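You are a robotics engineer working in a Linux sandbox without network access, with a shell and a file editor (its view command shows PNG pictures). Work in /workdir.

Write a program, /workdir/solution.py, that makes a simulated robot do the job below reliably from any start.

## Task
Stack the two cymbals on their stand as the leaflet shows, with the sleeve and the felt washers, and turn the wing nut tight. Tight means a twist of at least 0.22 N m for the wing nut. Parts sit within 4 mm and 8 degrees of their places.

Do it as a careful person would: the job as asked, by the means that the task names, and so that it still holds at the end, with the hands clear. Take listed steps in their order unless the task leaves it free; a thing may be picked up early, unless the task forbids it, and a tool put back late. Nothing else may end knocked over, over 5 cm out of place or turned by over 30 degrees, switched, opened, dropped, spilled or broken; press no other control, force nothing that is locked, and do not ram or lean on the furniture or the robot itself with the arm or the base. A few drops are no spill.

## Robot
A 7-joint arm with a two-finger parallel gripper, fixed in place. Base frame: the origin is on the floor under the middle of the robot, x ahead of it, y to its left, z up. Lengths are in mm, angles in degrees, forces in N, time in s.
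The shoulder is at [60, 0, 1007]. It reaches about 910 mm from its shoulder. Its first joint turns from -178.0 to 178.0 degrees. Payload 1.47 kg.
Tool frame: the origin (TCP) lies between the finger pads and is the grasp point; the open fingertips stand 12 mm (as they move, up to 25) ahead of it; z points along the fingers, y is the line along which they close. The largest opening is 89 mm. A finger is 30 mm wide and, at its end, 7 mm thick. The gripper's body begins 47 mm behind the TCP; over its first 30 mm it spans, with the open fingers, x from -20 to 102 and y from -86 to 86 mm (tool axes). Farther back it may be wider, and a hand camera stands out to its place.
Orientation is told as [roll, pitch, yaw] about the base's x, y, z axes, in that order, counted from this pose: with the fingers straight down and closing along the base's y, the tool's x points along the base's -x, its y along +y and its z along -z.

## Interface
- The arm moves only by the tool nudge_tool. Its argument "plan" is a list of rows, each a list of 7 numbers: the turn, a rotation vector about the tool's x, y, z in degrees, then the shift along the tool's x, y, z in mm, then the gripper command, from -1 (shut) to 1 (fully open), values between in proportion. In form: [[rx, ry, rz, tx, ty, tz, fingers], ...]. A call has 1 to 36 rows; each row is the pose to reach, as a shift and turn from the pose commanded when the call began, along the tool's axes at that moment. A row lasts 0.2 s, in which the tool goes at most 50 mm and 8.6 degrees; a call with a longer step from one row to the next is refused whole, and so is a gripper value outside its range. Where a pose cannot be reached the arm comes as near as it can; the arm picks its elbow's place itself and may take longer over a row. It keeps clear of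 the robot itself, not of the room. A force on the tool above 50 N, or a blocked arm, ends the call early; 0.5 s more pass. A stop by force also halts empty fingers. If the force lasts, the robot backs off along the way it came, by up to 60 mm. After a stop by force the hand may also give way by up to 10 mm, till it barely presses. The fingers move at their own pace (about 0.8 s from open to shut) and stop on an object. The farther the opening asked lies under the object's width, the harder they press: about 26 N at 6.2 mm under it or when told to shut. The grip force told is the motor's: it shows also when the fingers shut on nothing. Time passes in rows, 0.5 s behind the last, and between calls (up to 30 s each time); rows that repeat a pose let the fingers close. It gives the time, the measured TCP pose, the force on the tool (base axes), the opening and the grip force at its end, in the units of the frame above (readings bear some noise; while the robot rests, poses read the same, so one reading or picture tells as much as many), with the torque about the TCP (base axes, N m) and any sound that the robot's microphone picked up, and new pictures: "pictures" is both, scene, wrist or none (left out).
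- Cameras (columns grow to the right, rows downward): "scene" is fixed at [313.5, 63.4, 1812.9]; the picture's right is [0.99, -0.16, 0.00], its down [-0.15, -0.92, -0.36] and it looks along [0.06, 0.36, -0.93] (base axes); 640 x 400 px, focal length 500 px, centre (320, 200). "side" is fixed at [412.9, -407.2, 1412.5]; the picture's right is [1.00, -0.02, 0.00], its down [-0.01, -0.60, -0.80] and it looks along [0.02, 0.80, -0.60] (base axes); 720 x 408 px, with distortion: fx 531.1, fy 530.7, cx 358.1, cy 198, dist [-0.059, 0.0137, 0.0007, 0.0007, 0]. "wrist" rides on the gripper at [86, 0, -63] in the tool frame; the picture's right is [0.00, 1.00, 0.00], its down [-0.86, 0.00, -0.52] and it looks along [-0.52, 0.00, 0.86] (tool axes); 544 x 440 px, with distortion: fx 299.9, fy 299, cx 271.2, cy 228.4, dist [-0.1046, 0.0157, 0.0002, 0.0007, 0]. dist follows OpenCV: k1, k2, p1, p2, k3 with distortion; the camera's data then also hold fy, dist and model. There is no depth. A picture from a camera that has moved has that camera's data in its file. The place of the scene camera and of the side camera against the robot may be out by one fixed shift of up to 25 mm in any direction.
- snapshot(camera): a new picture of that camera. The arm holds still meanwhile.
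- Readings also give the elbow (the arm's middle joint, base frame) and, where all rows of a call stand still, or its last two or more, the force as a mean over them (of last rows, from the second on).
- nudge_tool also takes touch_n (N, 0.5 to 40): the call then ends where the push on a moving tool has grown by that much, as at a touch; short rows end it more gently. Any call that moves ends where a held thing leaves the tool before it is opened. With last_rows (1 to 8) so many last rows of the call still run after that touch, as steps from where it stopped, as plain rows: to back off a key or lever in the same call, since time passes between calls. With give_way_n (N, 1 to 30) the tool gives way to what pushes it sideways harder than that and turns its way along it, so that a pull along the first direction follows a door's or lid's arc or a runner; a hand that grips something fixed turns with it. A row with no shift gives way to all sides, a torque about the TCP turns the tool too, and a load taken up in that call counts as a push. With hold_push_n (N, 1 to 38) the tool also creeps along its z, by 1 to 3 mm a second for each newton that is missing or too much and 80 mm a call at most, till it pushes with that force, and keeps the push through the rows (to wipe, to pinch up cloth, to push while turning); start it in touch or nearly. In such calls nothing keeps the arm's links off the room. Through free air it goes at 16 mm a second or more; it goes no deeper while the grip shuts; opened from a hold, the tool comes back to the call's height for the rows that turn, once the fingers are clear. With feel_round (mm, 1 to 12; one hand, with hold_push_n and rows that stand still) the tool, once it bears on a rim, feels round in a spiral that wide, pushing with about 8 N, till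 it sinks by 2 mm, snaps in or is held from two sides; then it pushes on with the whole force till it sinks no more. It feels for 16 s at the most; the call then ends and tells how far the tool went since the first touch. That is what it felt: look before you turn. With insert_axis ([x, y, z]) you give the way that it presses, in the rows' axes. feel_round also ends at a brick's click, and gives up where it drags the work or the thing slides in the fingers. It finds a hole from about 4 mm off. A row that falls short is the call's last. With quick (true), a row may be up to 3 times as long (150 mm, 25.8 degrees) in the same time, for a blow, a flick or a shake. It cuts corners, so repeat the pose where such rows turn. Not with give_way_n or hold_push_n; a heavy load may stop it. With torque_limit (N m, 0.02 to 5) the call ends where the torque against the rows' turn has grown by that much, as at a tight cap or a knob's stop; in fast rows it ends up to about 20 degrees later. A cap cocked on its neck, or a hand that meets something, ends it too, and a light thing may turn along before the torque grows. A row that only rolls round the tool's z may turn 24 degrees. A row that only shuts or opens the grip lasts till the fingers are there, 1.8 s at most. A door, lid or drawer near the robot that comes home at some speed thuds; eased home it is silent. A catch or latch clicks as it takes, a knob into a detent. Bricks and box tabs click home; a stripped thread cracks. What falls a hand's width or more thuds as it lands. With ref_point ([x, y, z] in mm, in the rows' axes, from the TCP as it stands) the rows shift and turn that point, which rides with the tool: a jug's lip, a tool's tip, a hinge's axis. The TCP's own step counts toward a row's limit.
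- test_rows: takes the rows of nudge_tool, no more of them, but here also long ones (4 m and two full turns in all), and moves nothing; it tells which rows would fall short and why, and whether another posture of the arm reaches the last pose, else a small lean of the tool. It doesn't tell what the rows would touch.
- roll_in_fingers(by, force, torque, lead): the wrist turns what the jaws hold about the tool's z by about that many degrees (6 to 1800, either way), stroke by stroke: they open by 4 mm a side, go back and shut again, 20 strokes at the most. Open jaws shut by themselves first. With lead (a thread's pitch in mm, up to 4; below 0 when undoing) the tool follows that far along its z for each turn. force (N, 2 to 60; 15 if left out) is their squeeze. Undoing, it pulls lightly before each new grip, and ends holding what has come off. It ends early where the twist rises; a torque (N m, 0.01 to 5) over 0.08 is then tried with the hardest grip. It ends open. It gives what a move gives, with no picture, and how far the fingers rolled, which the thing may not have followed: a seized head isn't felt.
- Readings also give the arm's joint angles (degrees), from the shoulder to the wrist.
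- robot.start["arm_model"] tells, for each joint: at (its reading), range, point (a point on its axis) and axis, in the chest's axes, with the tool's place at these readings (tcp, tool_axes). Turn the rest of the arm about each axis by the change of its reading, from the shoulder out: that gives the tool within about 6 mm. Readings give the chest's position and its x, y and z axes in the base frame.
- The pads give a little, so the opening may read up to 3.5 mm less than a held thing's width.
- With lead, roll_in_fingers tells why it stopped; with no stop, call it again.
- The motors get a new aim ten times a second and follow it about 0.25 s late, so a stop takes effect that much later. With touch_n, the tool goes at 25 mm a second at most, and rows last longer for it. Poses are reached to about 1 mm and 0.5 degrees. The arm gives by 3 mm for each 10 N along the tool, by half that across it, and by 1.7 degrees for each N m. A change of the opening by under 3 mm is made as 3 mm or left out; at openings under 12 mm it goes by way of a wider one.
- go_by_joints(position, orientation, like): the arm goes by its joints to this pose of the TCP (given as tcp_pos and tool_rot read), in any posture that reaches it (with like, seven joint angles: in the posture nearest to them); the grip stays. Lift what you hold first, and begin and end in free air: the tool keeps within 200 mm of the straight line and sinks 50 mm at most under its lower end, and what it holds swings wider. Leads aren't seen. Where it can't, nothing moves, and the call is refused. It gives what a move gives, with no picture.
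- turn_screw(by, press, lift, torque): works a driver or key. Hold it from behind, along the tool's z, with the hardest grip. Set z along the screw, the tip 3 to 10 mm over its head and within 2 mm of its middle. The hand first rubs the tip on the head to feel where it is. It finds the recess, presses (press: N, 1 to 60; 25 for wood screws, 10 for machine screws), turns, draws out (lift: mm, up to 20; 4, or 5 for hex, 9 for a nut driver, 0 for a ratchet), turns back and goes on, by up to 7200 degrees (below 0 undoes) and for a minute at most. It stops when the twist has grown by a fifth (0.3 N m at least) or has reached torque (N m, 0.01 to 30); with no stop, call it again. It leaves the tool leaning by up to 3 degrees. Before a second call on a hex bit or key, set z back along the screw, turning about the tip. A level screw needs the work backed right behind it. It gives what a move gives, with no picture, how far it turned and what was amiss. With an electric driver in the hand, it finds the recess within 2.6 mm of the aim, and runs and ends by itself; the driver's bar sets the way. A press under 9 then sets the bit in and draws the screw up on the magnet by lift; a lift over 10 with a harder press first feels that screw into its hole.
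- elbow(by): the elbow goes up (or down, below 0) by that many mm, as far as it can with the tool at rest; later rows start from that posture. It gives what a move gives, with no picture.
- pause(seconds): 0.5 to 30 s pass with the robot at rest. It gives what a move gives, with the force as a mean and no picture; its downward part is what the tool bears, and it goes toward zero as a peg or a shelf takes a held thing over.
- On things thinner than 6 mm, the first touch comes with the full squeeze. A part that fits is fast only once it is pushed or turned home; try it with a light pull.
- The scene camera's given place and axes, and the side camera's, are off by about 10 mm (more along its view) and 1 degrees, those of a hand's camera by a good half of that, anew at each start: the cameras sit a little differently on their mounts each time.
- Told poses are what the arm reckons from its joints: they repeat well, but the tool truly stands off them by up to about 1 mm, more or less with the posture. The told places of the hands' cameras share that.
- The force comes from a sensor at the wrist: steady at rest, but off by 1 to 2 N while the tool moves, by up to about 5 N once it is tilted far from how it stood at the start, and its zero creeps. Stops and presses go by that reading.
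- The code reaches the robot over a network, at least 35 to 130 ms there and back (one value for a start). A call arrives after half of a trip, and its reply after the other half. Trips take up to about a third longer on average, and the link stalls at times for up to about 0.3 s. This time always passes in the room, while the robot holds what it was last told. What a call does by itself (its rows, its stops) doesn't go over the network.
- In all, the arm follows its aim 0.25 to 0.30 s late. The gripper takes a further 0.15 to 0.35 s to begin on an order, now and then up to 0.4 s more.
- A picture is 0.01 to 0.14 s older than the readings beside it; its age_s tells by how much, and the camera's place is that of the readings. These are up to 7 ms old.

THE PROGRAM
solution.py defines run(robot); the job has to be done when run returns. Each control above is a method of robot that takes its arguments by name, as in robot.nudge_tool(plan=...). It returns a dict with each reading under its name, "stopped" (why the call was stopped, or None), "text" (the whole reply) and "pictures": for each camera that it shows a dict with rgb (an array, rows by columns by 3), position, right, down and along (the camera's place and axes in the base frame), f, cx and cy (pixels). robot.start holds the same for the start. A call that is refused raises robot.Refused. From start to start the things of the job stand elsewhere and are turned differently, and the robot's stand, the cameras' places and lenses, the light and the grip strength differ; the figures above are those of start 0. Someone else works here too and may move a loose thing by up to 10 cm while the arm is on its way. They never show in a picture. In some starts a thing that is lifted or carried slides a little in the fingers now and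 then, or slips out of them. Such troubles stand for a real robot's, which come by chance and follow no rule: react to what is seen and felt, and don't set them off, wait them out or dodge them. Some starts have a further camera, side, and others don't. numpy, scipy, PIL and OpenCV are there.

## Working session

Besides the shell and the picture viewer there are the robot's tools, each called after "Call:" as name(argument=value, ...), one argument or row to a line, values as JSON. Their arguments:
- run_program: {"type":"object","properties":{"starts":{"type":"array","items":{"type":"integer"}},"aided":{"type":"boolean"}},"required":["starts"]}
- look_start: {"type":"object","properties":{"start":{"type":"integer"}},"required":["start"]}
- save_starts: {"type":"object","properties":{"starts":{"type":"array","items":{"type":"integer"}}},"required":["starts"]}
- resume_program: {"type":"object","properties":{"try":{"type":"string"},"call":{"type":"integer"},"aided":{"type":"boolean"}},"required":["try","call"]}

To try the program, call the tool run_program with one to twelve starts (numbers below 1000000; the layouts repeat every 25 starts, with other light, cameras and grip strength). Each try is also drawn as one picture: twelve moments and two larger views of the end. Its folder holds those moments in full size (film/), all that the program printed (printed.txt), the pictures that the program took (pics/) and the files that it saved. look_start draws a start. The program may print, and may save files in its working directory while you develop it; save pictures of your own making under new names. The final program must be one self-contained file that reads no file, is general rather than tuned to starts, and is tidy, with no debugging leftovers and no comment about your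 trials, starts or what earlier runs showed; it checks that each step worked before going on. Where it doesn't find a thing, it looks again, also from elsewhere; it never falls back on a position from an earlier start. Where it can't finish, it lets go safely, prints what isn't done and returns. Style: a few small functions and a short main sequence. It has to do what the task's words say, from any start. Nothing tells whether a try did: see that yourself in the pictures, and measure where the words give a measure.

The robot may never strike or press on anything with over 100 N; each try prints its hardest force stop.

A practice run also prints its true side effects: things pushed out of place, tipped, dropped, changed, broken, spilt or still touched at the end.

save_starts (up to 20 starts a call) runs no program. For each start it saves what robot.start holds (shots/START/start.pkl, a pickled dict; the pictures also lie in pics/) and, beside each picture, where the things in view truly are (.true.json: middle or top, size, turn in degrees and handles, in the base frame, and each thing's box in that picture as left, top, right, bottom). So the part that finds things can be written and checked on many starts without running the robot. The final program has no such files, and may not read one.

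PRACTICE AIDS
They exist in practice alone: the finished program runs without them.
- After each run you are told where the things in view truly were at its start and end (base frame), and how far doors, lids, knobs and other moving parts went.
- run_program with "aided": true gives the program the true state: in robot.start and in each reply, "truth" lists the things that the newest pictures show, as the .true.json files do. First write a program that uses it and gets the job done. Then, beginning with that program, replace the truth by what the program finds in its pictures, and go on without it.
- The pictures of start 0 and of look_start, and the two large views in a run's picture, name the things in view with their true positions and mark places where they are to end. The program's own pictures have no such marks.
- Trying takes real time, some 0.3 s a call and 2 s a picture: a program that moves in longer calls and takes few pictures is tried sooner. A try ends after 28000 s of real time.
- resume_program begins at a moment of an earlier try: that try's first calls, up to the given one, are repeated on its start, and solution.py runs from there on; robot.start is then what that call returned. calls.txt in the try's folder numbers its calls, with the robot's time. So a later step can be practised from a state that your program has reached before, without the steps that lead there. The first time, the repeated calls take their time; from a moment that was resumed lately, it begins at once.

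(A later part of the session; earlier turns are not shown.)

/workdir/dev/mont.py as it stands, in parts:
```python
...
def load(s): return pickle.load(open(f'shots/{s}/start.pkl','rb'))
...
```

View /workdir/dev/m_scene_0.png

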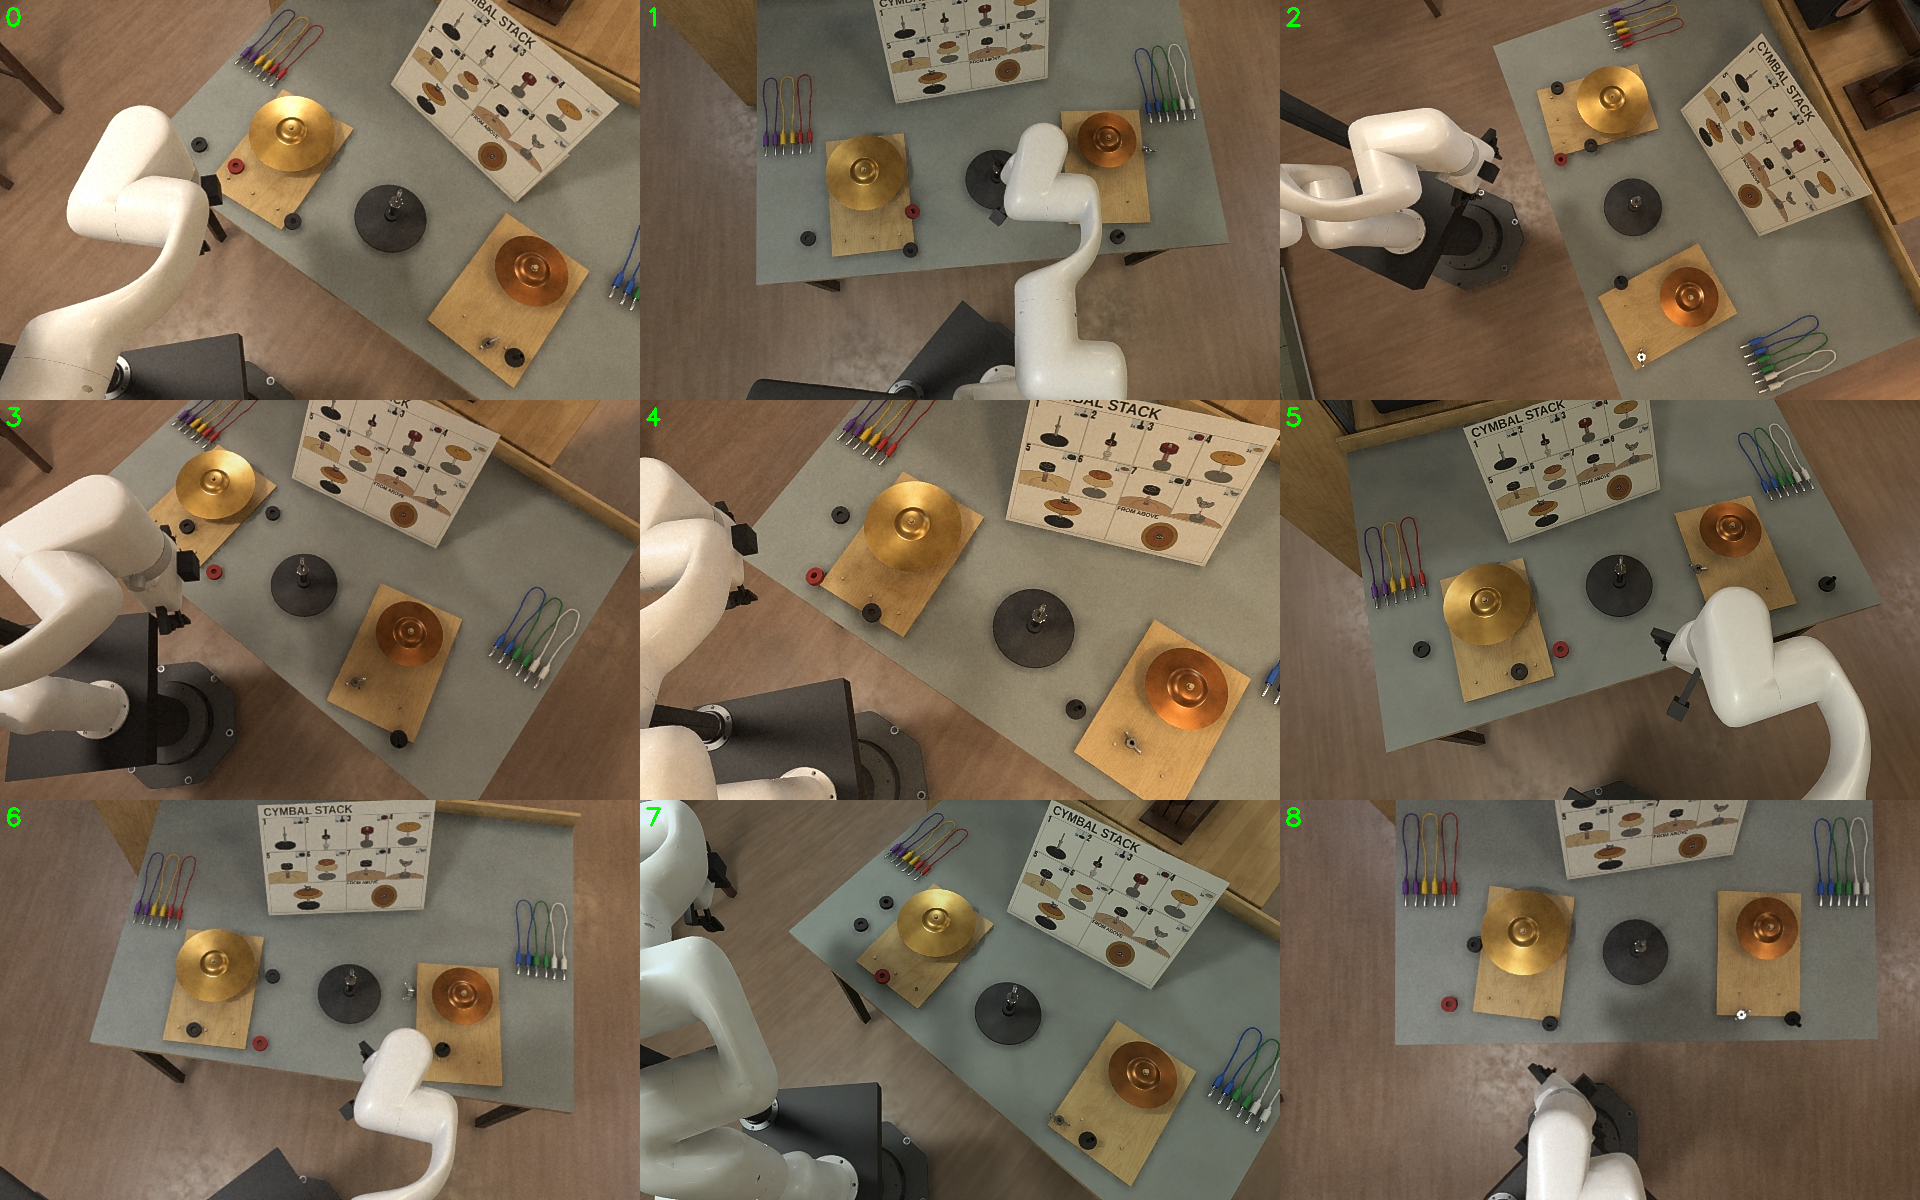

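```bash
cd /workdir; cat > dev/tr.py <<'E'
import pickle,json,glob,numpy as np
def truth(s):
    T={}
    for f in glob.glob(f'/workdir/shots/{s}/pics/*.true.json'):
        for t in json.load(open(f))['things']:
            T[(t['name'],tuple(t['centre']))]=t
    return [T[k] for k in sorted(T)]
if __name__=='__main__':
  for name in ['wing nut','cymbal sleeve','red felt washer','black felt washer','cymbal stand','large cymbal','small cymbal']:
    print(name)
    for s in range(27):
        print('  ',s,' | '.join(f"{[int(c) for c in t['centre']]} y{t['yaw']:.0f} t{t['tilt']} r{np.hypot(t['centre'][0]-60,t['centre'][1]):.0f}" for t in truth(s) if t['name']==name), end=';' if s%3<2 else '\n')
  print({(t['name'],tuple(t['size'])) for s in range(40) for t in truth(s)})
E
python3 dev/tr.py
```

```text
wing nut
   0 [665, 113, 761] y20 t0 r615;   1 [771, 92, 756] y128 t37 r717;   2 [790, -31, 761] y121 t0 r731
   3 [632, -4, 761] y8 t0 r572;   4 [679, -13, 761] y-71 t0 r619;   5 [746, 183, 761] y-75 t0 r710
   6 [651, 329, 750] y-136 t90 r676;   7 [564, 99, 761] y144 t0 r514;   8 [642, 87, 761] y164 t0 r588
   9 [806, -30, 752] y49 t0 r747;   10 [605, 59, 761] y-165 t0 r548;   11 [650, 129, 761] y-114 t0 r604
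   12 [709, 66, 761] y141 t0 r652;   13 [713, 67, 755] y91 t30 r656;   14 [629, 168, 752] y-123 t0 r593
   15 [530, 27, 752] y147 t0 r471;   16 [810, 251, 761] y60 t0 r791;   17 [545, 121, 761] y-113 t0 r500
   18 [866, -29, 749] y-121 t129 r807;   19 [697, 33, 761] y33 t0 r638;   20 [746, 83, 761] y-70 t0 r691
   21 [706, -43, 761] y147 t0 r647;   22 [743, -71, 753] y171 t12 r687;   23 [728, 201, 752] y-47 t0 r698
   24 [752, 171, 761] y90 t0 r713;   25 [665, 113, 761] y20 t0 r615;   26 [771, 92, 756] y128 t37 r717
cymbal sleeve
   0 [711, 77, 771] y22 t0 r656;   1 [537, 15, 762] y131 t0 r477;   2 [662, 123, 768] y-32 t26 r614
   3 [706, -140, 768] y108 t23 r661;   4 [596, 67, 762] y88 t0 r540;   5 [863, -110, 762] y69 t0 r810
   6 [623, 162, 771] y20 t0 r586;   7 [620, 52, 771] y-177 t0 r562;   8 [722, -18, 768] y15 t25 r662
   9 [625, 42, 771] y-74 t0 r567;   10 [770, -164, 762] y-46 t0 r729;   11 [603, 264, 768] y35 t26 r604
   12 [811, -77, 766] y-114 t17 r755;   13 [626, 242, 762] y1 t0 r616;   14 [708, -132, 766] y54 t17 r661
   15 [787, -28, 766] y170 t16 r728;   16 [751, -56, 762] y37 t0 r693;   17 [559, 250, 767] y131 t22 r558
   18 [732, -90, 771] y111 t0 r678;   19 [741, -45, 762] y151 t0 r682;   20 [670, 97, 771] y86 t0 r618
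   21 [647, 183, 767] y31 t19 r615;   22 [689, 105, 771] y-4 t0 r638;   23 [670, -51, 771] y-33 t0 r612
   24 [827, 297, 762] y-58 t0 r822;   25 [711, 77, 771] y22 t0 r656;   26 [537, 15, 762] y131 t0 r477
red felt washer
   0 [197, 593, 755] y12 t0 r609;   1 [251, 457, 754] y-137 t28 r495;   2 [375, 362, 752] y-131 t18 r480
   3 [323, 300, 746] y-11 t0 r399;   4 [135, 433, 751] y-98 t15 r439;   5 [414, 380, 746] y-161 t0 r519
   6 [271, 446, 746] y27 t0 r493;   7 [179, 478, 755] y-105 t0 r493;   8 [162, 612, 746] y-28 t0 r620
   9 [256, 455, 755] y58 t0 r495;   10 [276, 276, 751] y-23 t16 r350;   11 [191, 604, 755] y-144 t0 r618
   12 [332, 390, 755] y-134 t0 r475;   13 [301, 469, 755] y82 t0 r527;   14 [468, 529, 753] y-175 t22 r668
   15 [218, 673, 746] y-101 t0 r691;   16 [382, 403, 755] y94 t0 r516;   17 [-2, 602, 746] y-14 t0 r605
   18 [334, 359, 755] y-173 t0 r452;   19 [333, 447, 746] y159 t0 r524;   20 [257, 370, 746] y175 t0 r419
   21 [274, 400, 755] y-129 t0 r454;   22 [270, 426, 755] y-45 t0 r475;   23 [233, 363, 755] y-62 t0 r402
   24 [360, 335, 746] y45 t0 r450;   25 [197, 593, 755] y12 t0 r609;   26 [251, 457, 754] y-137 t28 r495
black felt washer
   0 [114, 669, 746] y46 t0 r671 | [309, 438, 752] y-60 t19 r504;   1 [28, 616, 746] y-6 t0 r617 | [173, 395, 753] y-164 t23 r411;   2 [276, 552, 755] y-21 t0 r593 | [437, 433, 755] y85 t0 r574
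   3 [261, 427, 755] y36 t0 r472 | [478, 447, 746] y36 t0 r612;   4 [205, 563, 746] y-39 t0 r581 | [240, 331, 755] y-81 t0 r377;   5 [260, 666, 746] y-164 t0 r695 | [323, 435, 755] y-150 t0 r508
   6 [158, 570, 755] y113 t0 r578 | [400, 575, 746] y112 t0 r668;   7 [122, 639, 746] y170 t0 r642 | [190, 704, 746] y-42 t0 r716;   8 [299, 405, 753] y-40 t25 r470 | [308, 669, 751] y106 t16 r713
   9 [230, 577, 754] y-148 t26 r602 | [331, 376, 754] y-169 t27 r463;   10 [100, 473, 746] y146 t0 r475 | [317, 349, 755] y148 t0 r433;   11 [136, 574, 752] y15 t20 r579 | [183, 677, 755] y1 t0 r688
   12 [219, 606, 746] y91 t0 r627 | [410, 386, 746] y90 t0 r521;   13 [227, 696, 751] y2 t17 r716 | [428, 530, 746] y-102 t0 r645;   14 [112, 604, 746] y-149 t0 r606 | [203, 389, 755] y-74 t0 r414
   15 [247, 432, 755] y73 t0 r471 | [338, 376, 746] y18 t0 r468;   16 [199, 584, 746] y66 t0 r600 | [217, 492, 755] y8 t0 r516;   17 [95, 615, 752] y-71 t19 r616 | [141, 509, 755] y-150 t0 r515
   18 [148, 524, 746] y-148 t0 r531 | [506, 474, 746] y-133 t0 r651;   19 [122, 636, 746] y-30 t0 r639 | [248, 418, 755] y-64 t0 r458;   20 [139, 495, 755] y-135 t0 r501 | [236, 473, 755] y67 t0 r505
   21 [162, 595, 746] y-84 t0 r604 | [380, 412, 751] y131 t16 r522;   22 [352, 317, 746] y70 t0 r431 | [384, 380, 752] y158 t21 r499;   23 [186, 565, 746] y74 t0 r579 | [287, 290, 753] y16 t24 r368
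   24 [271, 559, 754] y48 t25 r597 | [336, 634, 751] y125 t15 r691;   25 [114, 669, 746] y46 t0 r671 | [309, 438, 752] y-60 t19 r504;   26 [28, 616, 746] y-6 t0 r617 | [173, 395, 753] y-164 t23 r411
cymbal stand
   0 [528, 413, 823] y-41 t0 r624;   1 [457, 346, 823] y-32 t0 r527;   2 [616, 321, 823] y-65 t0 r642
   3 [540, 243, 823] y-33 t0 r538;   4 [553, 239, 823] y-29 t0 r548;   5 [620, 334, 823] y-34 t0 r652
   6 [530, 418, 823] y-33 t0 r629;   7 [482, 362, 823] y-32 t0 r556;   8 [571, 379, 823] y-57 t0 r636
   9 [521, 292, 823] y-58 t0 r546;   10 [525, 260, 823] y-43 t0 r533;   11 [484, 438, 823] y-53 t0 r610
   12 [596, 343, 823] y-54 t0 r636;   13 [590, 407, 823] y-43 t0 r668;   14 [514, 278, 823] y-29 t0 r532
   15 [476, 302, 823] y-53 t0 r514;   16 [626, 304, 823] y-38 t0 r642;   17 [405, 369, 823] y-32 t0 r505
   18 [557, 294, 823] y-19 t0 r577;   19 [463, 311, 823] y-73 t0 r509;   20 [503, 364, 823] y-41 t0 r573
   21 [521, 336, 823] y-77 t0 r570;   22 [578, 304, 823] y-37 t0 r601;   23 [523, 261, 823] y-58 t0 r531
   24 [625, 302, 823] y-24 t0 r641;   25 [528, 413, 823] y-41 t0 r624;   26 [457, 346, 823] y-32 t0 r527
large cymbal
   0 [337, 641, 800] y-42 t0 r698;   1 [247, 609, 800] y-44 t0 r637;   2 [442, 571, 800] y-50 t0 r687
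   3 [344, 521, 800] y-45 t0 r593;   4 [355, 488, 800] y-43 t0 r570;   5 [420, 576, 800] y-45 t0 r679
   6 [294, 672, 800] y-43 t0 r712;   7 [322, 606, 800] y-43 t0 r660;   8 [412, 597, 800] y-53 t0 r693
   9 [348, 534, 800] y-50 t0 r607;   10 [350, 506, 800] y-45 t0 r583;   11 [326, 674, 800] y-50 t0 r725
   12 [421, 576, 800] y-45 t0 r680;   13 [372, 676, 800] y-44 t0 r745;   14 [326, 533, 800] y-39 t0 r596
   15 [314, 541, 800] y-45 t0 r598;   16 [419, 559, 800] y-46 t0 r664;   17 [238, 595, 800] y-45 t0 r621
   18 [385, 541, 800] y-45 t0 r631;   19 [279, 576, 800] y-45 t0 r616;   20 [288, 595, 800] y-48 t0 r637
   21 [366, 572, 800] y-44 t0 r649;   22 [385, 541, 800] y-45 t0 r631;   23 [353, 506, 800] y-44 t0 r585
   24 [448, 571, 800] y-48 t0 r690;   25 [337, 641, 800] y-42 t0 r698;   26 [247, 609, 800] y-44 t0 r637
small cymbal
   0 [783, 238, 801] y-49 t0 r761;   1 [709, 190, 801] y-49 t0 r676;   2 [838, 159, 801] y-38 t0 r794
   3 [762, 87, 801] y-32 t0 r707;   4 [794, 63, 801] y-46 t0 r737;   5 [862, 156, 801] y-47 t0 r817
   6 [739, 235, 801] y-41 t0 r719;   7 [756, 180, 801] y-41 t0 r719;   8 [826, 195, 801] y-47 t0 r790
   9 [733, 100, 801] y-47 t0 r680;   10 [762, 79, 801] y-43 t0 r706;   11 [774, 263, 801] y-47 t0 r761
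   12 [831, 145, 801] y-39 t0 r785;   13 [843, 250, 801] y-43 t0 r822;   14 [772, 110, 801] y-44 t0 r720
   15 [756, 129, 801] y-40 t0 r708;   16 [855, 166, 801] y-45 t0 r812;   17 [674, 209, 801] y-33 t0 r649
   18 [822, 111, 801] y-47 t0 r770;   19 [719, 148, 801] y-47 t0 r675;   20 [768, 181, 801] y-42 t0 r731
   21 [780, 145, 801] y-45 t0 r734;   22 [820, 111, 801] y-59 t0 r768;   23 [801, 65, 801] y-44 t0 r744
   24 [866, 145, 801] y-45 t0 r819;   25 [783, 238, 801] y-49 t0 r761;   26 [709, 189, 801] y-49 t0 r676
{('felt board', (210.0, 310.0, 79.0)), ('cymbal stand', (163.0, 163.0, 167.0)), ('red felt washer', (38.0, 38.0, 12.0)), ('red synth plug', (14.0, 14.0, 70.0)), ('yellow synth plug', (14.0, 14.0, 70.0)), ('purple synth plug', (14.0, 14.0, 70.0)), ('cymbal sleeve', (38.0, 38.0, 44.0)), ('wing nut', (49.0, 21.0, 23.0)), ('cymbal board', (210.0, 310.0, 79.0)), ('cymbal leaflet', (420.0, 193.0, 265.0)), ('black felt washer', (38.0, 38.0, 12.0)), ('small cymbal', (150.0, 150.0, 19.0)), ('large cymbal', (200.0, 200.0, 22.0))}
```

View /workdir/dev/m_side_9.png

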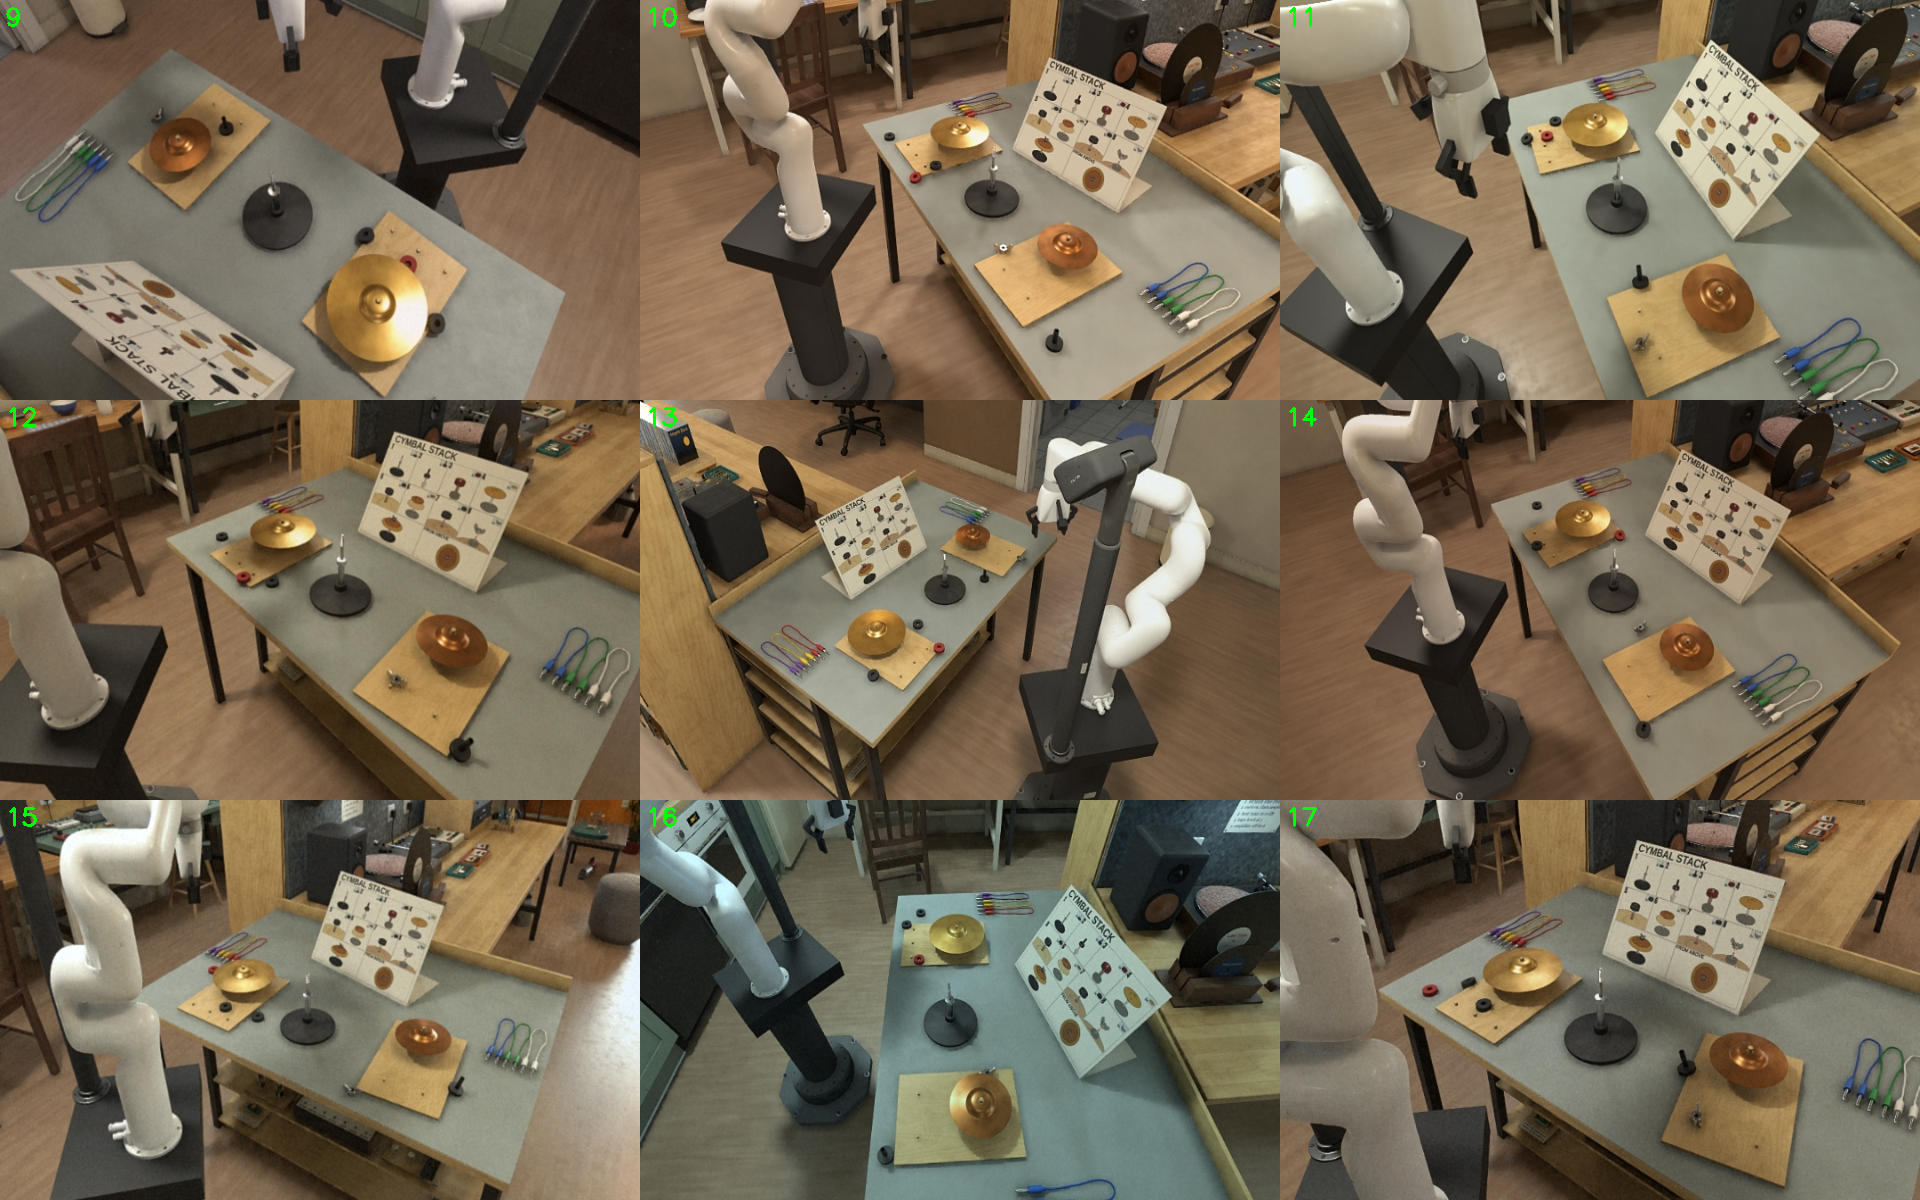

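```bash
cd /workdir; python3 - <<'E'
import sys; sys.path.insert(0,'dev')
from tr import truth
for s in range(40):
    for t in truth(s):
        if 'leaflet' in t['name'] or 'board' in t['name']: print(s,t['name'],t['centre'],t['yaw'],end=' ; ')
    print()
E
cat > dev/base.py <<'E'
import numpy as np, cv2, pickle
from scipy.spatial.transform import Rotation as Rot
R0 = np.diag([-1.0, 1.0, -1.0])
def rot_of(r): return Rot.from_euler('xyz', r['tool_rot'], degrees=True).as_matrix() @ R0
def rpy(R): return Rot.from_matrix(R @ R0).as_euler('xyz', degrees=True)
def unit(v): v=np.asarray(v,float); return v/np.linalg.norm(v)
CAM=np.array([86.,0,-63]); CAMR=np.array([[0,1,0],[-.8542,0,-.52],[-.52,0,.8542]]).T
class Arm:
    def __init__(s, robot):
        s.robot=robot; s.r=robot.start; s.g=1.0; s.n=0
    @property
    def p(s): return np.array(s.r['tcp_pos'],float)
    @property
    def R(s): return rot_of(s.r)
    def go(s,p,R=None,g=None,step=40,**kw):
        if g is not None: s.g=g
        R=s.R if R is None else R
        d=s.R.T@(np.asarray(p,float)-s.p); w=Rot.from_matrix(s.R.T@R).as_rotvec(degrees=True)
        n=int(max(1,np.ceil(np.linalg.norm(d)/step),np.ceil(np.linalg.norm(w)/8)))
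        if n>36:
            s.go(s.p+s.R@d*30/n, s.R@Rot.from_rotvec(w*30/n,degrees=True).as_matrix(),step=step,**kw); return s.go(p,R,step=step,**kw)
        s.r=s.robot.nudge_tool(plan=[[*(w*k/n),*(d*k/n),s.g] for k in range(1,n+1)],**kw)
        print('go',np.round(p,1),'->',s.r['tcp_pos'],s.r['tool_rot'],s.r['stopped'],s.r['contact_force'])
        return s.r
    def view(s,target,az,el,dist,name):
        a=np.radians(az); e=np.radians(el)
        along=np.array([np.cos(a)*np.cos(e),np.sin(a)*np.cos(e),-np.sin(e)])
        right=np.array([-np.sin(a),np.cos(a),0]); down=np.cross(along,right)
        R=np.c_[right,down,along]@CAMR.T
        s.go(np.asarray(target)-along*dist-R@CAM,R)
        return s.snap(name)
    def snap(s,name,cam='wrist'):
        r=s.robot.snapshot(camera=cam); p=r['pictures'][cam]
        pickle.dump(r,open(f'{name}.pkl','wb')); return r
E
cat > dev/explore1.py <<'E'
def run(robot):
    a=Arm(robot)
    T={t['name']:np.array(t['centre']) for t in robot.start['truth']}
    print(robot.start['truth'])
    a.go([450,380,1100])
    r=a.view([720,620,880],47,35,330,'leaf')
    print(r)
    r=a.view([720,620,880],47,35,230,'leaf2')
    a.go([450,380,1100])
    a.view([528,413,880],40,35,170,'stand')
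    a.go(a.p+[0,0,120])
    a.view(T['large cymbal'],60,40,200,'large')
    a.go(a.p+[0,0,220])
    a.go([550,150,1050])
    a.view(T['small cymbal'],20,40,190,'small')
    a.go(a.p+[0,0,100])
    a.view((T['cymbal sleeve']+T['wing nut'])/2,20,45,200,'sleeve')
E
cat dev/base.py dev/explore1.py > solution.py
```

```text
0 felt board [307.0, 608.0, 779.0] -42.0 ; 
1 cymbal board [667.0, 153.0, 779.0] -49.0 ; 
2 felt board [407.0, 542.0, 779.0] -50.0 ; 

4 felt board [324.0, 455.0, 779.0] -43.0 ; 

6 cymbal board [703.0, 193.0, 779.0] -41.0 ; 

8 felt board [376.0, 570.0, 779.0] -53.0 ; 
9 cymbal board [693.0, 62.0, 779.0] -47.0 ; 
10 felt board [318.0, 474.0, 779.0] -45.0 ; 

12 felt board [389.0, 544.0, 779.0] -45.0 ; 

14 felt board [297.0, 498.0, 779.0] -39.0 ; 
15 felt board [283.0, 509.0, 779.0] -45.0 ; 

17 felt board [206.0, 563.0, 779.0] -45.0 ; 
18 felt board [353.0, 509.0, 779.0] -45.0 ; 
19 cymbal board [680.0, 110.0, 779.0] -47.0 ; 
20 felt board [255.0, 565.0, 779.0] -48.0 ; 

22 felt board [354.0, 509.0, 779.0] -45.0 ; 



26 felt board [216.0, 577.0, 779.0] -44.0 ; 

28 cymbal leaflet [763.0, 504.0, 873.0] -35.0 ; 28 felt board [312.0, 489.0, 779.0] -45.0 ; 
29 felt board [324.0, 455.0, 779.0] -43.0 ; 

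31 felt board [263.0, 639.0, 779.0] -43.0 ; 


34 felt board [314.0, 505.0, 779.0] -50.0 ; 
35 felt board [318.0, 474.0, 779.0] -45.0 ; 
36 felt board [291.0, 645.0, 779.0] -50.0 ; 


39 felt board [298.0, 498.0, 779.0] -39.0 ; 
```

Call:
run_program(
  starts=[0],
  aided=true,
)

```text
start 0: the program ran to its end; ended at 27 s after 18 calls; force stops 0; side effects: none; picture: runs/004_start0/film.png
truly, at the start (base frame, mm): cymbal stand middle [528.0, 413.0, 823.0], turned -41.0 degrees; cymbal sleeve middle [711.0, 77.0, 771.0], turned 22.0 degrees; red felt washer middle [197.0, 593.0, 755.0], turned 12.0 degrees; large cymbal middle [337.0, 641.0, 800.0], turned -42.0 degrees; black felt washer middle [114.0, 669.0, 746.0], turned 46.0 degrees; small cymbal middle [783.0, 238.0, 801.0], turned -49.0 degrees; black felt washer middle [309.0, 438.0, 752.0], turned -60.0 degrees; wing nut middle [665.0, 113.0, 761.0], turned 20.0 degrees; felt board middle [307.0, 608.0, 779.0], turned -42.0 degrees
truly, at the end (base frame, mm): cymbal stand middle [528.0, 413.0, 823.0], turned -41.0 degrees; cymbal sleeve middle [711.0, 77.0, 771.0], turned 22.0 degrees; red felt washer middle [197.0, 593.0, 755.0], turned 12.0 degrees; large cymbal middle [337.0, 641.0, 800.0], turned -42.0 degrees; black felt washer middle [114.0, 669.0, 746.0], turned 46.0 degrees; small cymbal middle [783.0, 238.0, 801.0], turned -49.0 degrees; black felt washer middle [309.0, 438.0, 752.0], turned -60.0 degrees; wing nut middle [665.0, 113.0, 761.0], turned 20.0 degrees; cymbal board middle [741.0, 202.0, 779.0], turned -49.0 degrees; blue synth plug middle [973.0, 187.0, 747.0], turned -45.0 degrees; blue synth plug middle [990.0, 170.0, 747.0], turned -45.0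 degrees; green synth plug middle [1005.0, 155.0, 747.0], turned -45.0 degrees; green synth plug middle [1023.0, 137.0, 747.0], turned -45.0 degrees; white synth plug middle [1038.0, 122.0, 747.0], turned -45.0 degrees; white synth plug middle [1055.0, 105.0, 747.0], turned -45.0 degrees
 'tilt': 0, 'foot_top_z': [740.0, 819.0]}, {'name': 'cymbal board', 'centre': [741.0, 202.0, 779.0], 'size': [210.0, 310.0, 79.0], 'yaw': -49.0, 'tilt': 0, 'foot_top_z': [740.0, 819.0]}], 'pictures': {'wrist': {'position': array([ 535.9,  421.9, 1068.5]), 'right': array([-7.320e-01,  6.813e-01, -5.000e-04]), 'down': array([0.3931, 0.4231, 0.8164]), 'along': array([ 0.5564,  0.5974, -0.5776]), 'f': 299.9, 'cx': 271.2, 'cy': 228.4, 'fy': 299.0, 'dist': array([-0.1046,  0.0157,  0.0002,  0.0007,  0.    ]), 'model': 'radial', 'age_s': 0.078, 'rgb': array([[[102,  75,  44],
        [106,  80,  47],
        [113,  86,  51],
        ...,
        [171, 127,  61],
        [171, 128,  59],
        [173, 129,  61]],

       [[101,  74,  42],
        [108,  82,  48],
        [116,  87,  52],
        ...,
        [173, 129,  61],
        [171, 128,  60],
        [173, 129,  62]],

       [[101,  76,  43],
        [109,  82,  48],
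        [114,  86,  50],
        ...,
        [175, 130,  62],
        [175, 130,  62],
        [176, 131,  63]],

       ...,

       [[ 16,  13,   9],
        [ 16,  13,   8],
        [ 17,  13,   9],
        ...,
        [ 23,  20,  16],
        [ 22,  19,  14],
        [ 21,  18,  13]],

       [[ 19,  15,  11],
        [ 17,  14,   9],
        [ 17,  13,   9],
        ...,
        [ 22,  18,  13],
        [ 23,  19,  15],
        [ 23,  19,  15]],

       [[ 17,  13,   9],
        [ 16,  12,   8],
        [ 17,  14,   9],
        ...,
        [ 21,  18,  13],
        [ 23,  18,  14],
        [ 22,  18,  15]]], shape=(440, 544, 3), dtype=uint8)}}}
go [662.5 558.3 988.7] -> [637.6, 531.6, 1013.7] [0.0, -24.0, 47.0] None [-0.4, -0.8, 0.8]
go [ 450  380 1100] -> [449.7, 380.5, 1099.2] [0.0, -24.2, 47.1] None [-0.5, -0.7, 0.9]
go [501.  390.4 954.3] -> [500.7, 390.1, 955.6] [0.1, -23.3, 40.1] None [-0.5, -0.7, 0.8]
go [ 500.7  390.1 1075.6] -> [500.2, 389.8, 1075.0] [0.1, -23.5, 40.1] None [-0.4, -0.6, 0.8]
go [311.2 596.3 896.4] -> [313.3, 597.0, 895.6] [-0.3, -18.6, 59.7] None [-0.1, -0.4, 0.9]
go [ 313.3  597.  1115.6] -> [313.1, 596.6, 1115.5] [-0.3, -18.7, 59.6] None [-0.6, -0.5, 0.8]
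go [ 550  150 1050] -> [550.3, 151.6, 1048.9] [0.1, -18.6, 59.3] None [-0.5, -0.5, 0.8]
go [741.7 223.  891. ] -> [742.6, 223.5, 891.7] [-0.2, -18.5, 20.6] None [-0.6, -0.4, 0.6]
go [742.6 223.5 991.7] -> [743.3, 222.8, 990.9] [-0.1, -18.8, 20.5] None [-0.5, -0.7, 0.6]
go [647.6  80.3 866.5] -> [646.8, 80.8, 866.9] [-0.3, -13.8, 20.1] None [-0.5, -0.4, 0.3]
```

```bash
cd /workdir; ls -R runs/004_start0; cat runs/004_start0/calls.txt | cut -c1-200; python3 - <<'E'
import pickle,cv2,numpy as np
d='runs/004_start0/'
L=lambda n: pickle.load(open(d+n+'.pkl','rb'))['pictures']['wrist']['rgb'][:,:,::-1]
cv2.imwrite('dev/v.png',cv2.resize(L('leaf2'),None,fx=2.5,fy=2.5,interpolation=cv2.INTER_CUBIC))
u=lambda n: cv2.resize(L(n),None,fx=1.7,fy=1.7,interpolation=cv2.INTER_CUBIC)
cv2.imwrite('dev/v2.png',np.vstack([np.hstack([u('stand'),u('large')]),np.hstack([u('small'),u('sleeve')])]))
E
```

```text
runs/004_start0:
calls.txt
film
film.png
large.pkl
leaf.pkl
leaf2.pkl
pics
printed.txt
sleeve.pkl
small.pkl
solution.py
stand.pkl

runs/004_start0/film:
00_0s.png
01_0s.png
02_6s.png
03_6s.png
04_11s.png
05_11s.png
06_20s.png
07_20s.png
08_27s.png
09_27s.png
10_27s.png
11_27s.png

runs/004_start0/pics:
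000_scene.json
000_scene.png
000_side.json
000_side.png
000_wrist.json
000_wrist.png
003_wrist.json
003_wrist.png
006_wrist.json
006_wrist.png
009_wrist.json
009_wrist.png
013_wrist.json
013_wrist.png
018_wrist.json
018_wrist.png
022_wrist.json
022_wrist.png
1 2.2 s nudge_tool
2 4.4 s nudge_tool
3 4.5 s snapshot
4 6.2 s nudge_tool
5 6.3 s snapshot
6 8.6 s nudge_tool
7 10.0 s nudge_tool
8 10.1 s snapshot
9 11.3 s nudge_tool
10 13.7 s nudge_tool
11 13.8 s snapshot
12 15.7 s nudge_tool
13 19.7 s nudge_tool
14 22.0 s nudge_tool
15 22.0 s snapshot
16 24.1 s nudge_tool
17 26.7 s nudge_tool
18 26.8 s snapshot
```

View /workdir/dev/v.png

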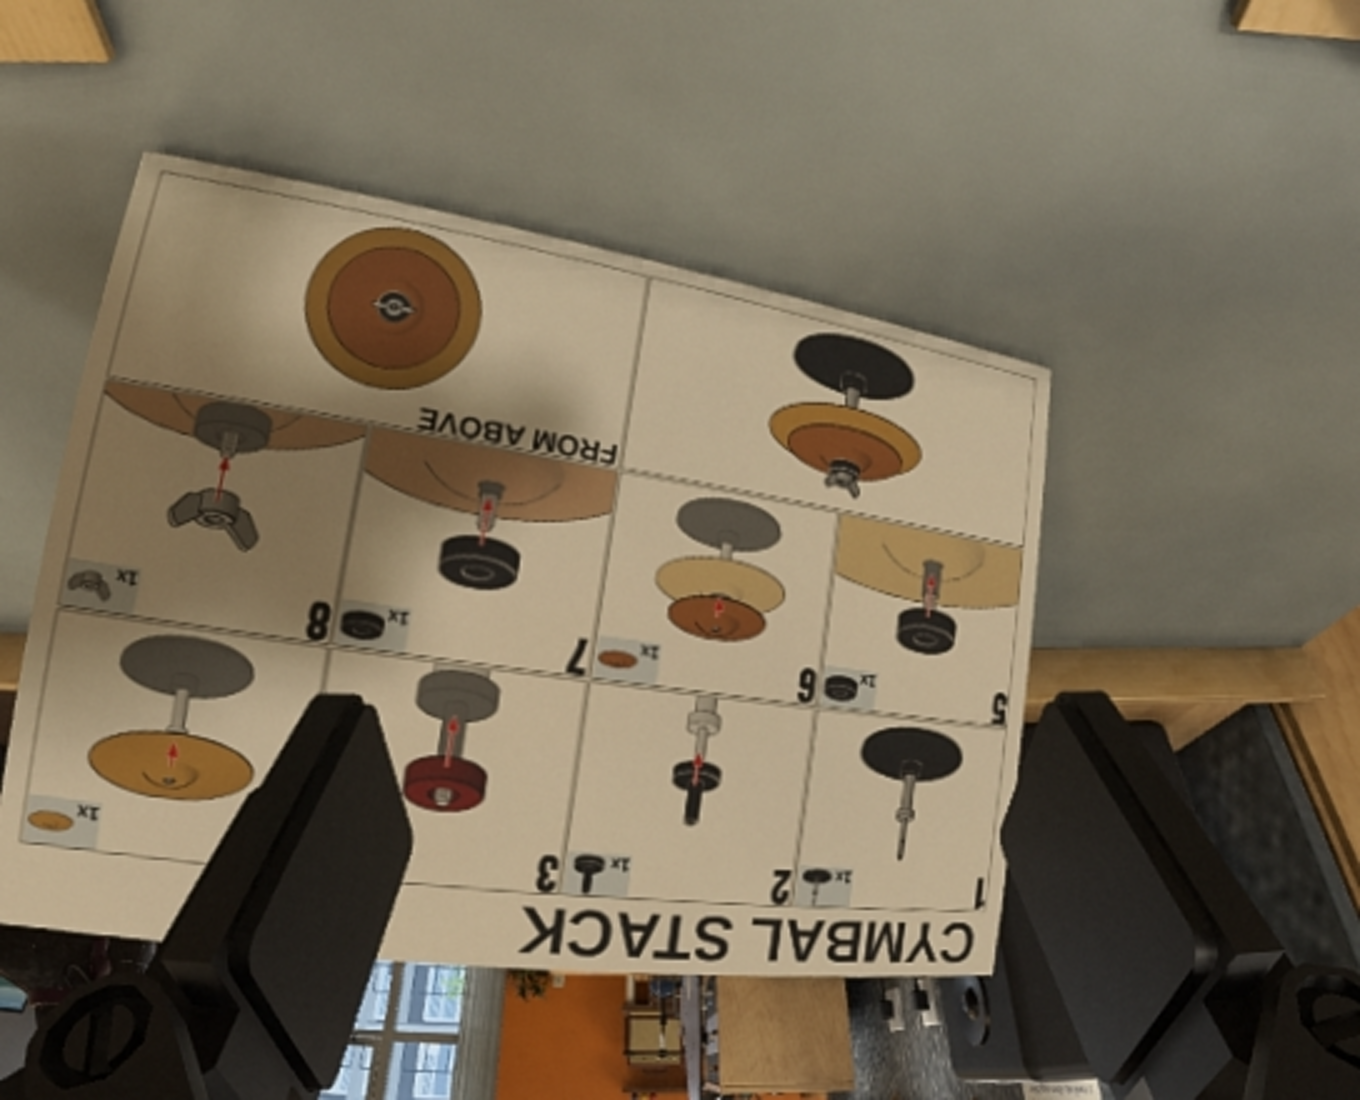

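View /workdir/dev/v2.png

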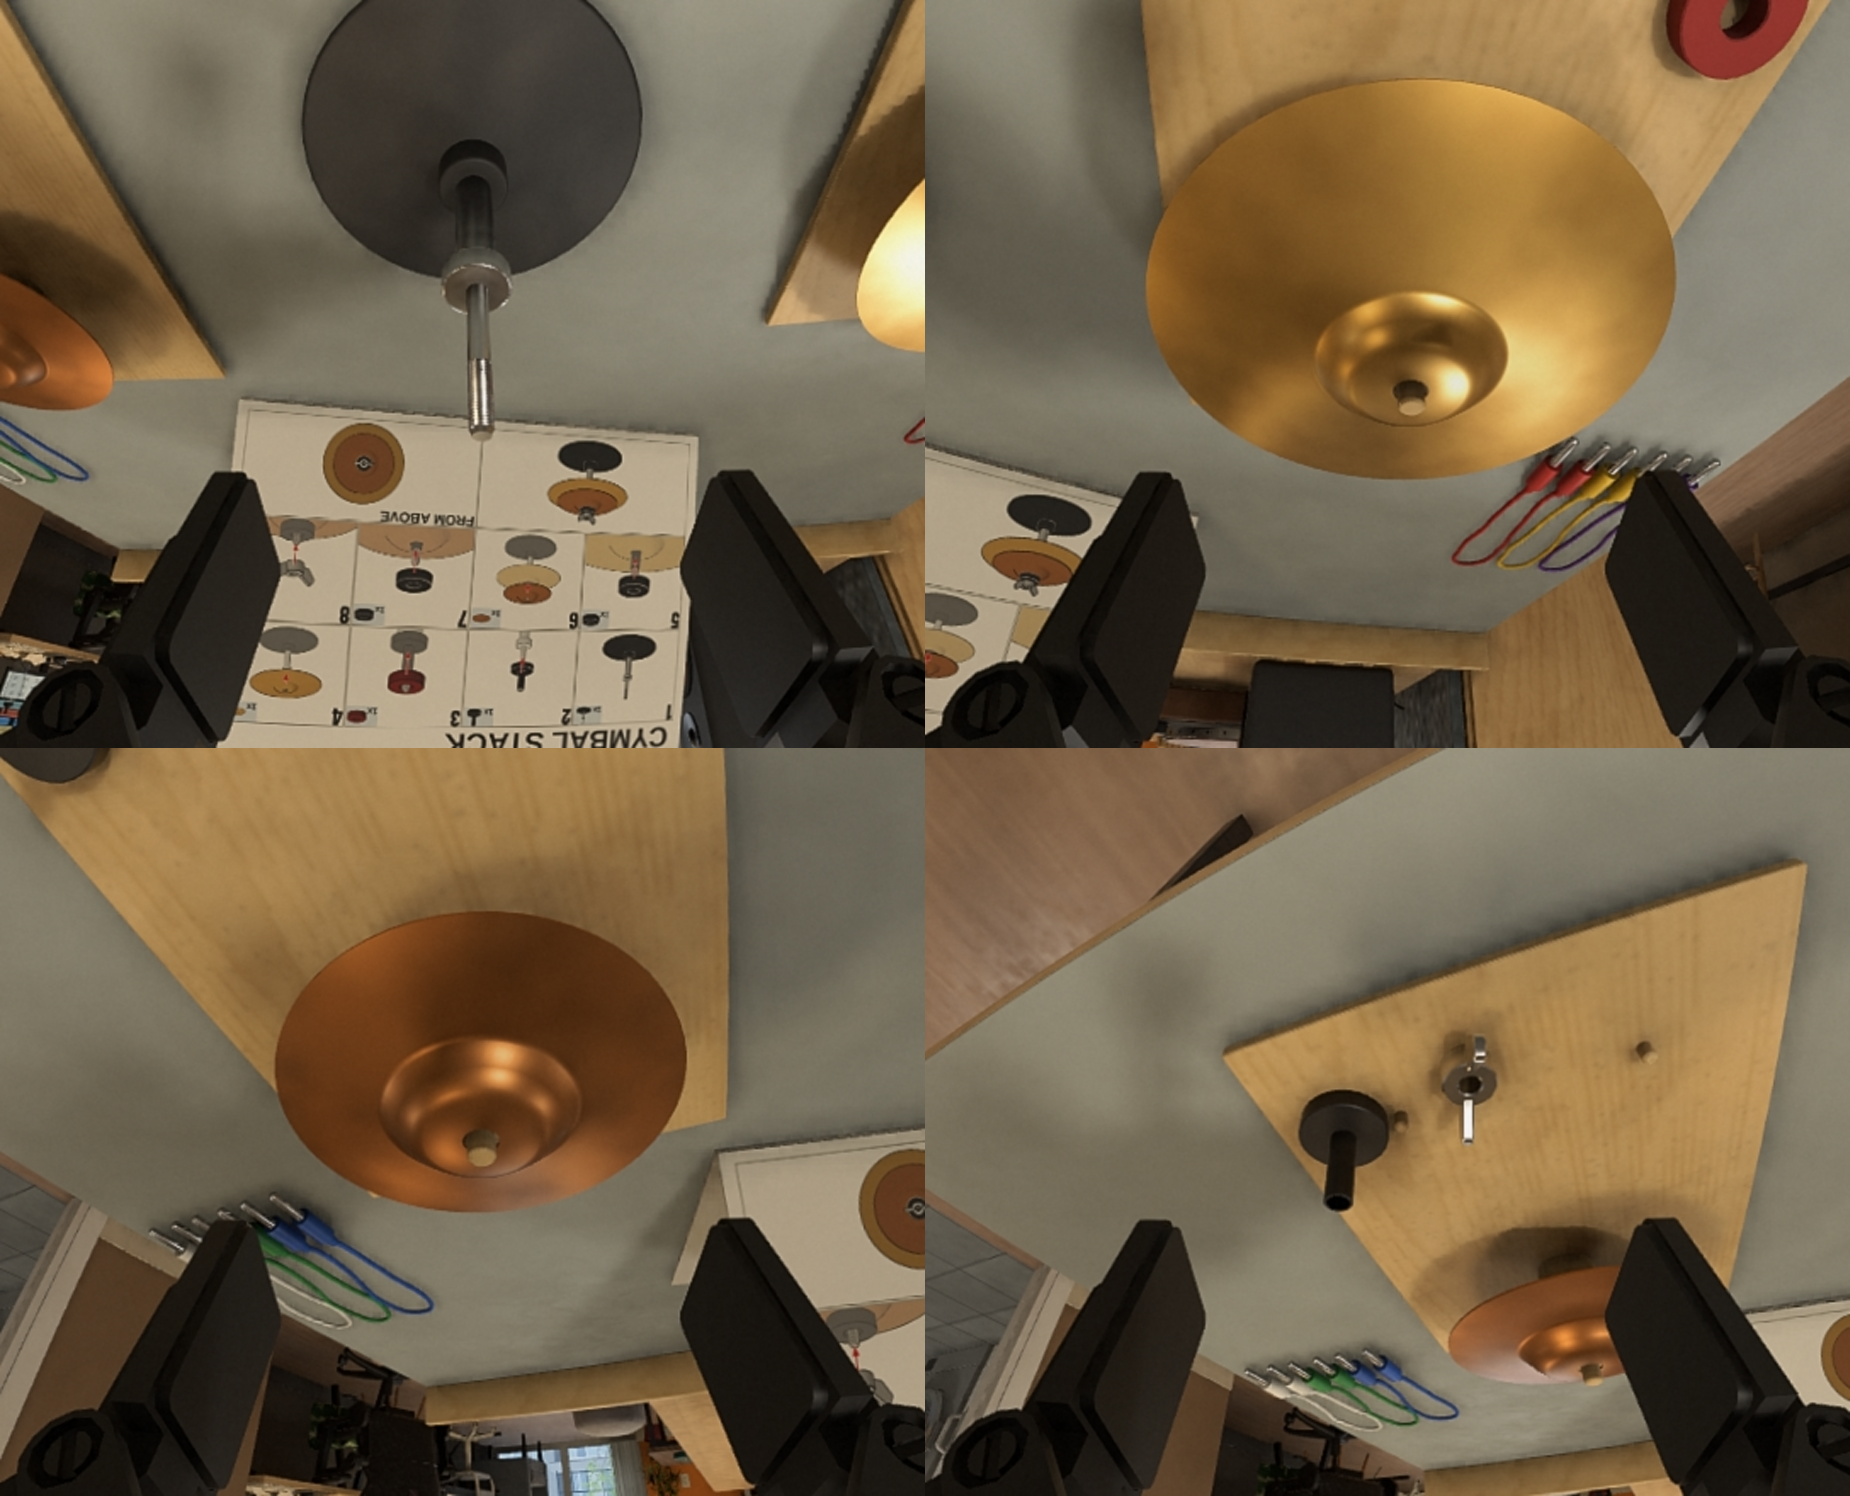

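```bash
cd /workdir; cat > dev/explore1.py <<'E'
def run(robot):
    a=Arm(robot)
    T={t['name']:np.array(t['centre']) for t in robot.start['truth']}
    a.go([400,300,1100])
    a.view([528,413,880],40,8,135,'stand')
    a.go(a.p+[0,0,120])
    a.view(T['large cymbal']+[0,0,15],70,5,190,'large')
    a.go(a.p+[0,0,200])
    a.view(T['red felt washer'],80,60,140,'red')
    a.go(a.p+[0,0,240])
    a.go([500,150,1080])
    a.view(T['small cymbal']+[0,0,15],35,5,170,'small')
    a.go(a.p+[0,0,100])
    a.view(T['cymbal sleeve']+[0,0,20],-30,12,130,'sleeve')
    a.go(a.p+[0,0,60])
    a.view(T['wing nut']+[0,0,30],-50,15,110,'nut')
    a.go(a.p+[0,0,60])
    a.view(T['wing nut'],20,70,150,'nut2')
    a.view(T['cymbal sleeve'],20,80,170,'sleeve2')
E
cat dev/base.py dev/explore1.py > solution.py
```

```text
(no output)
```

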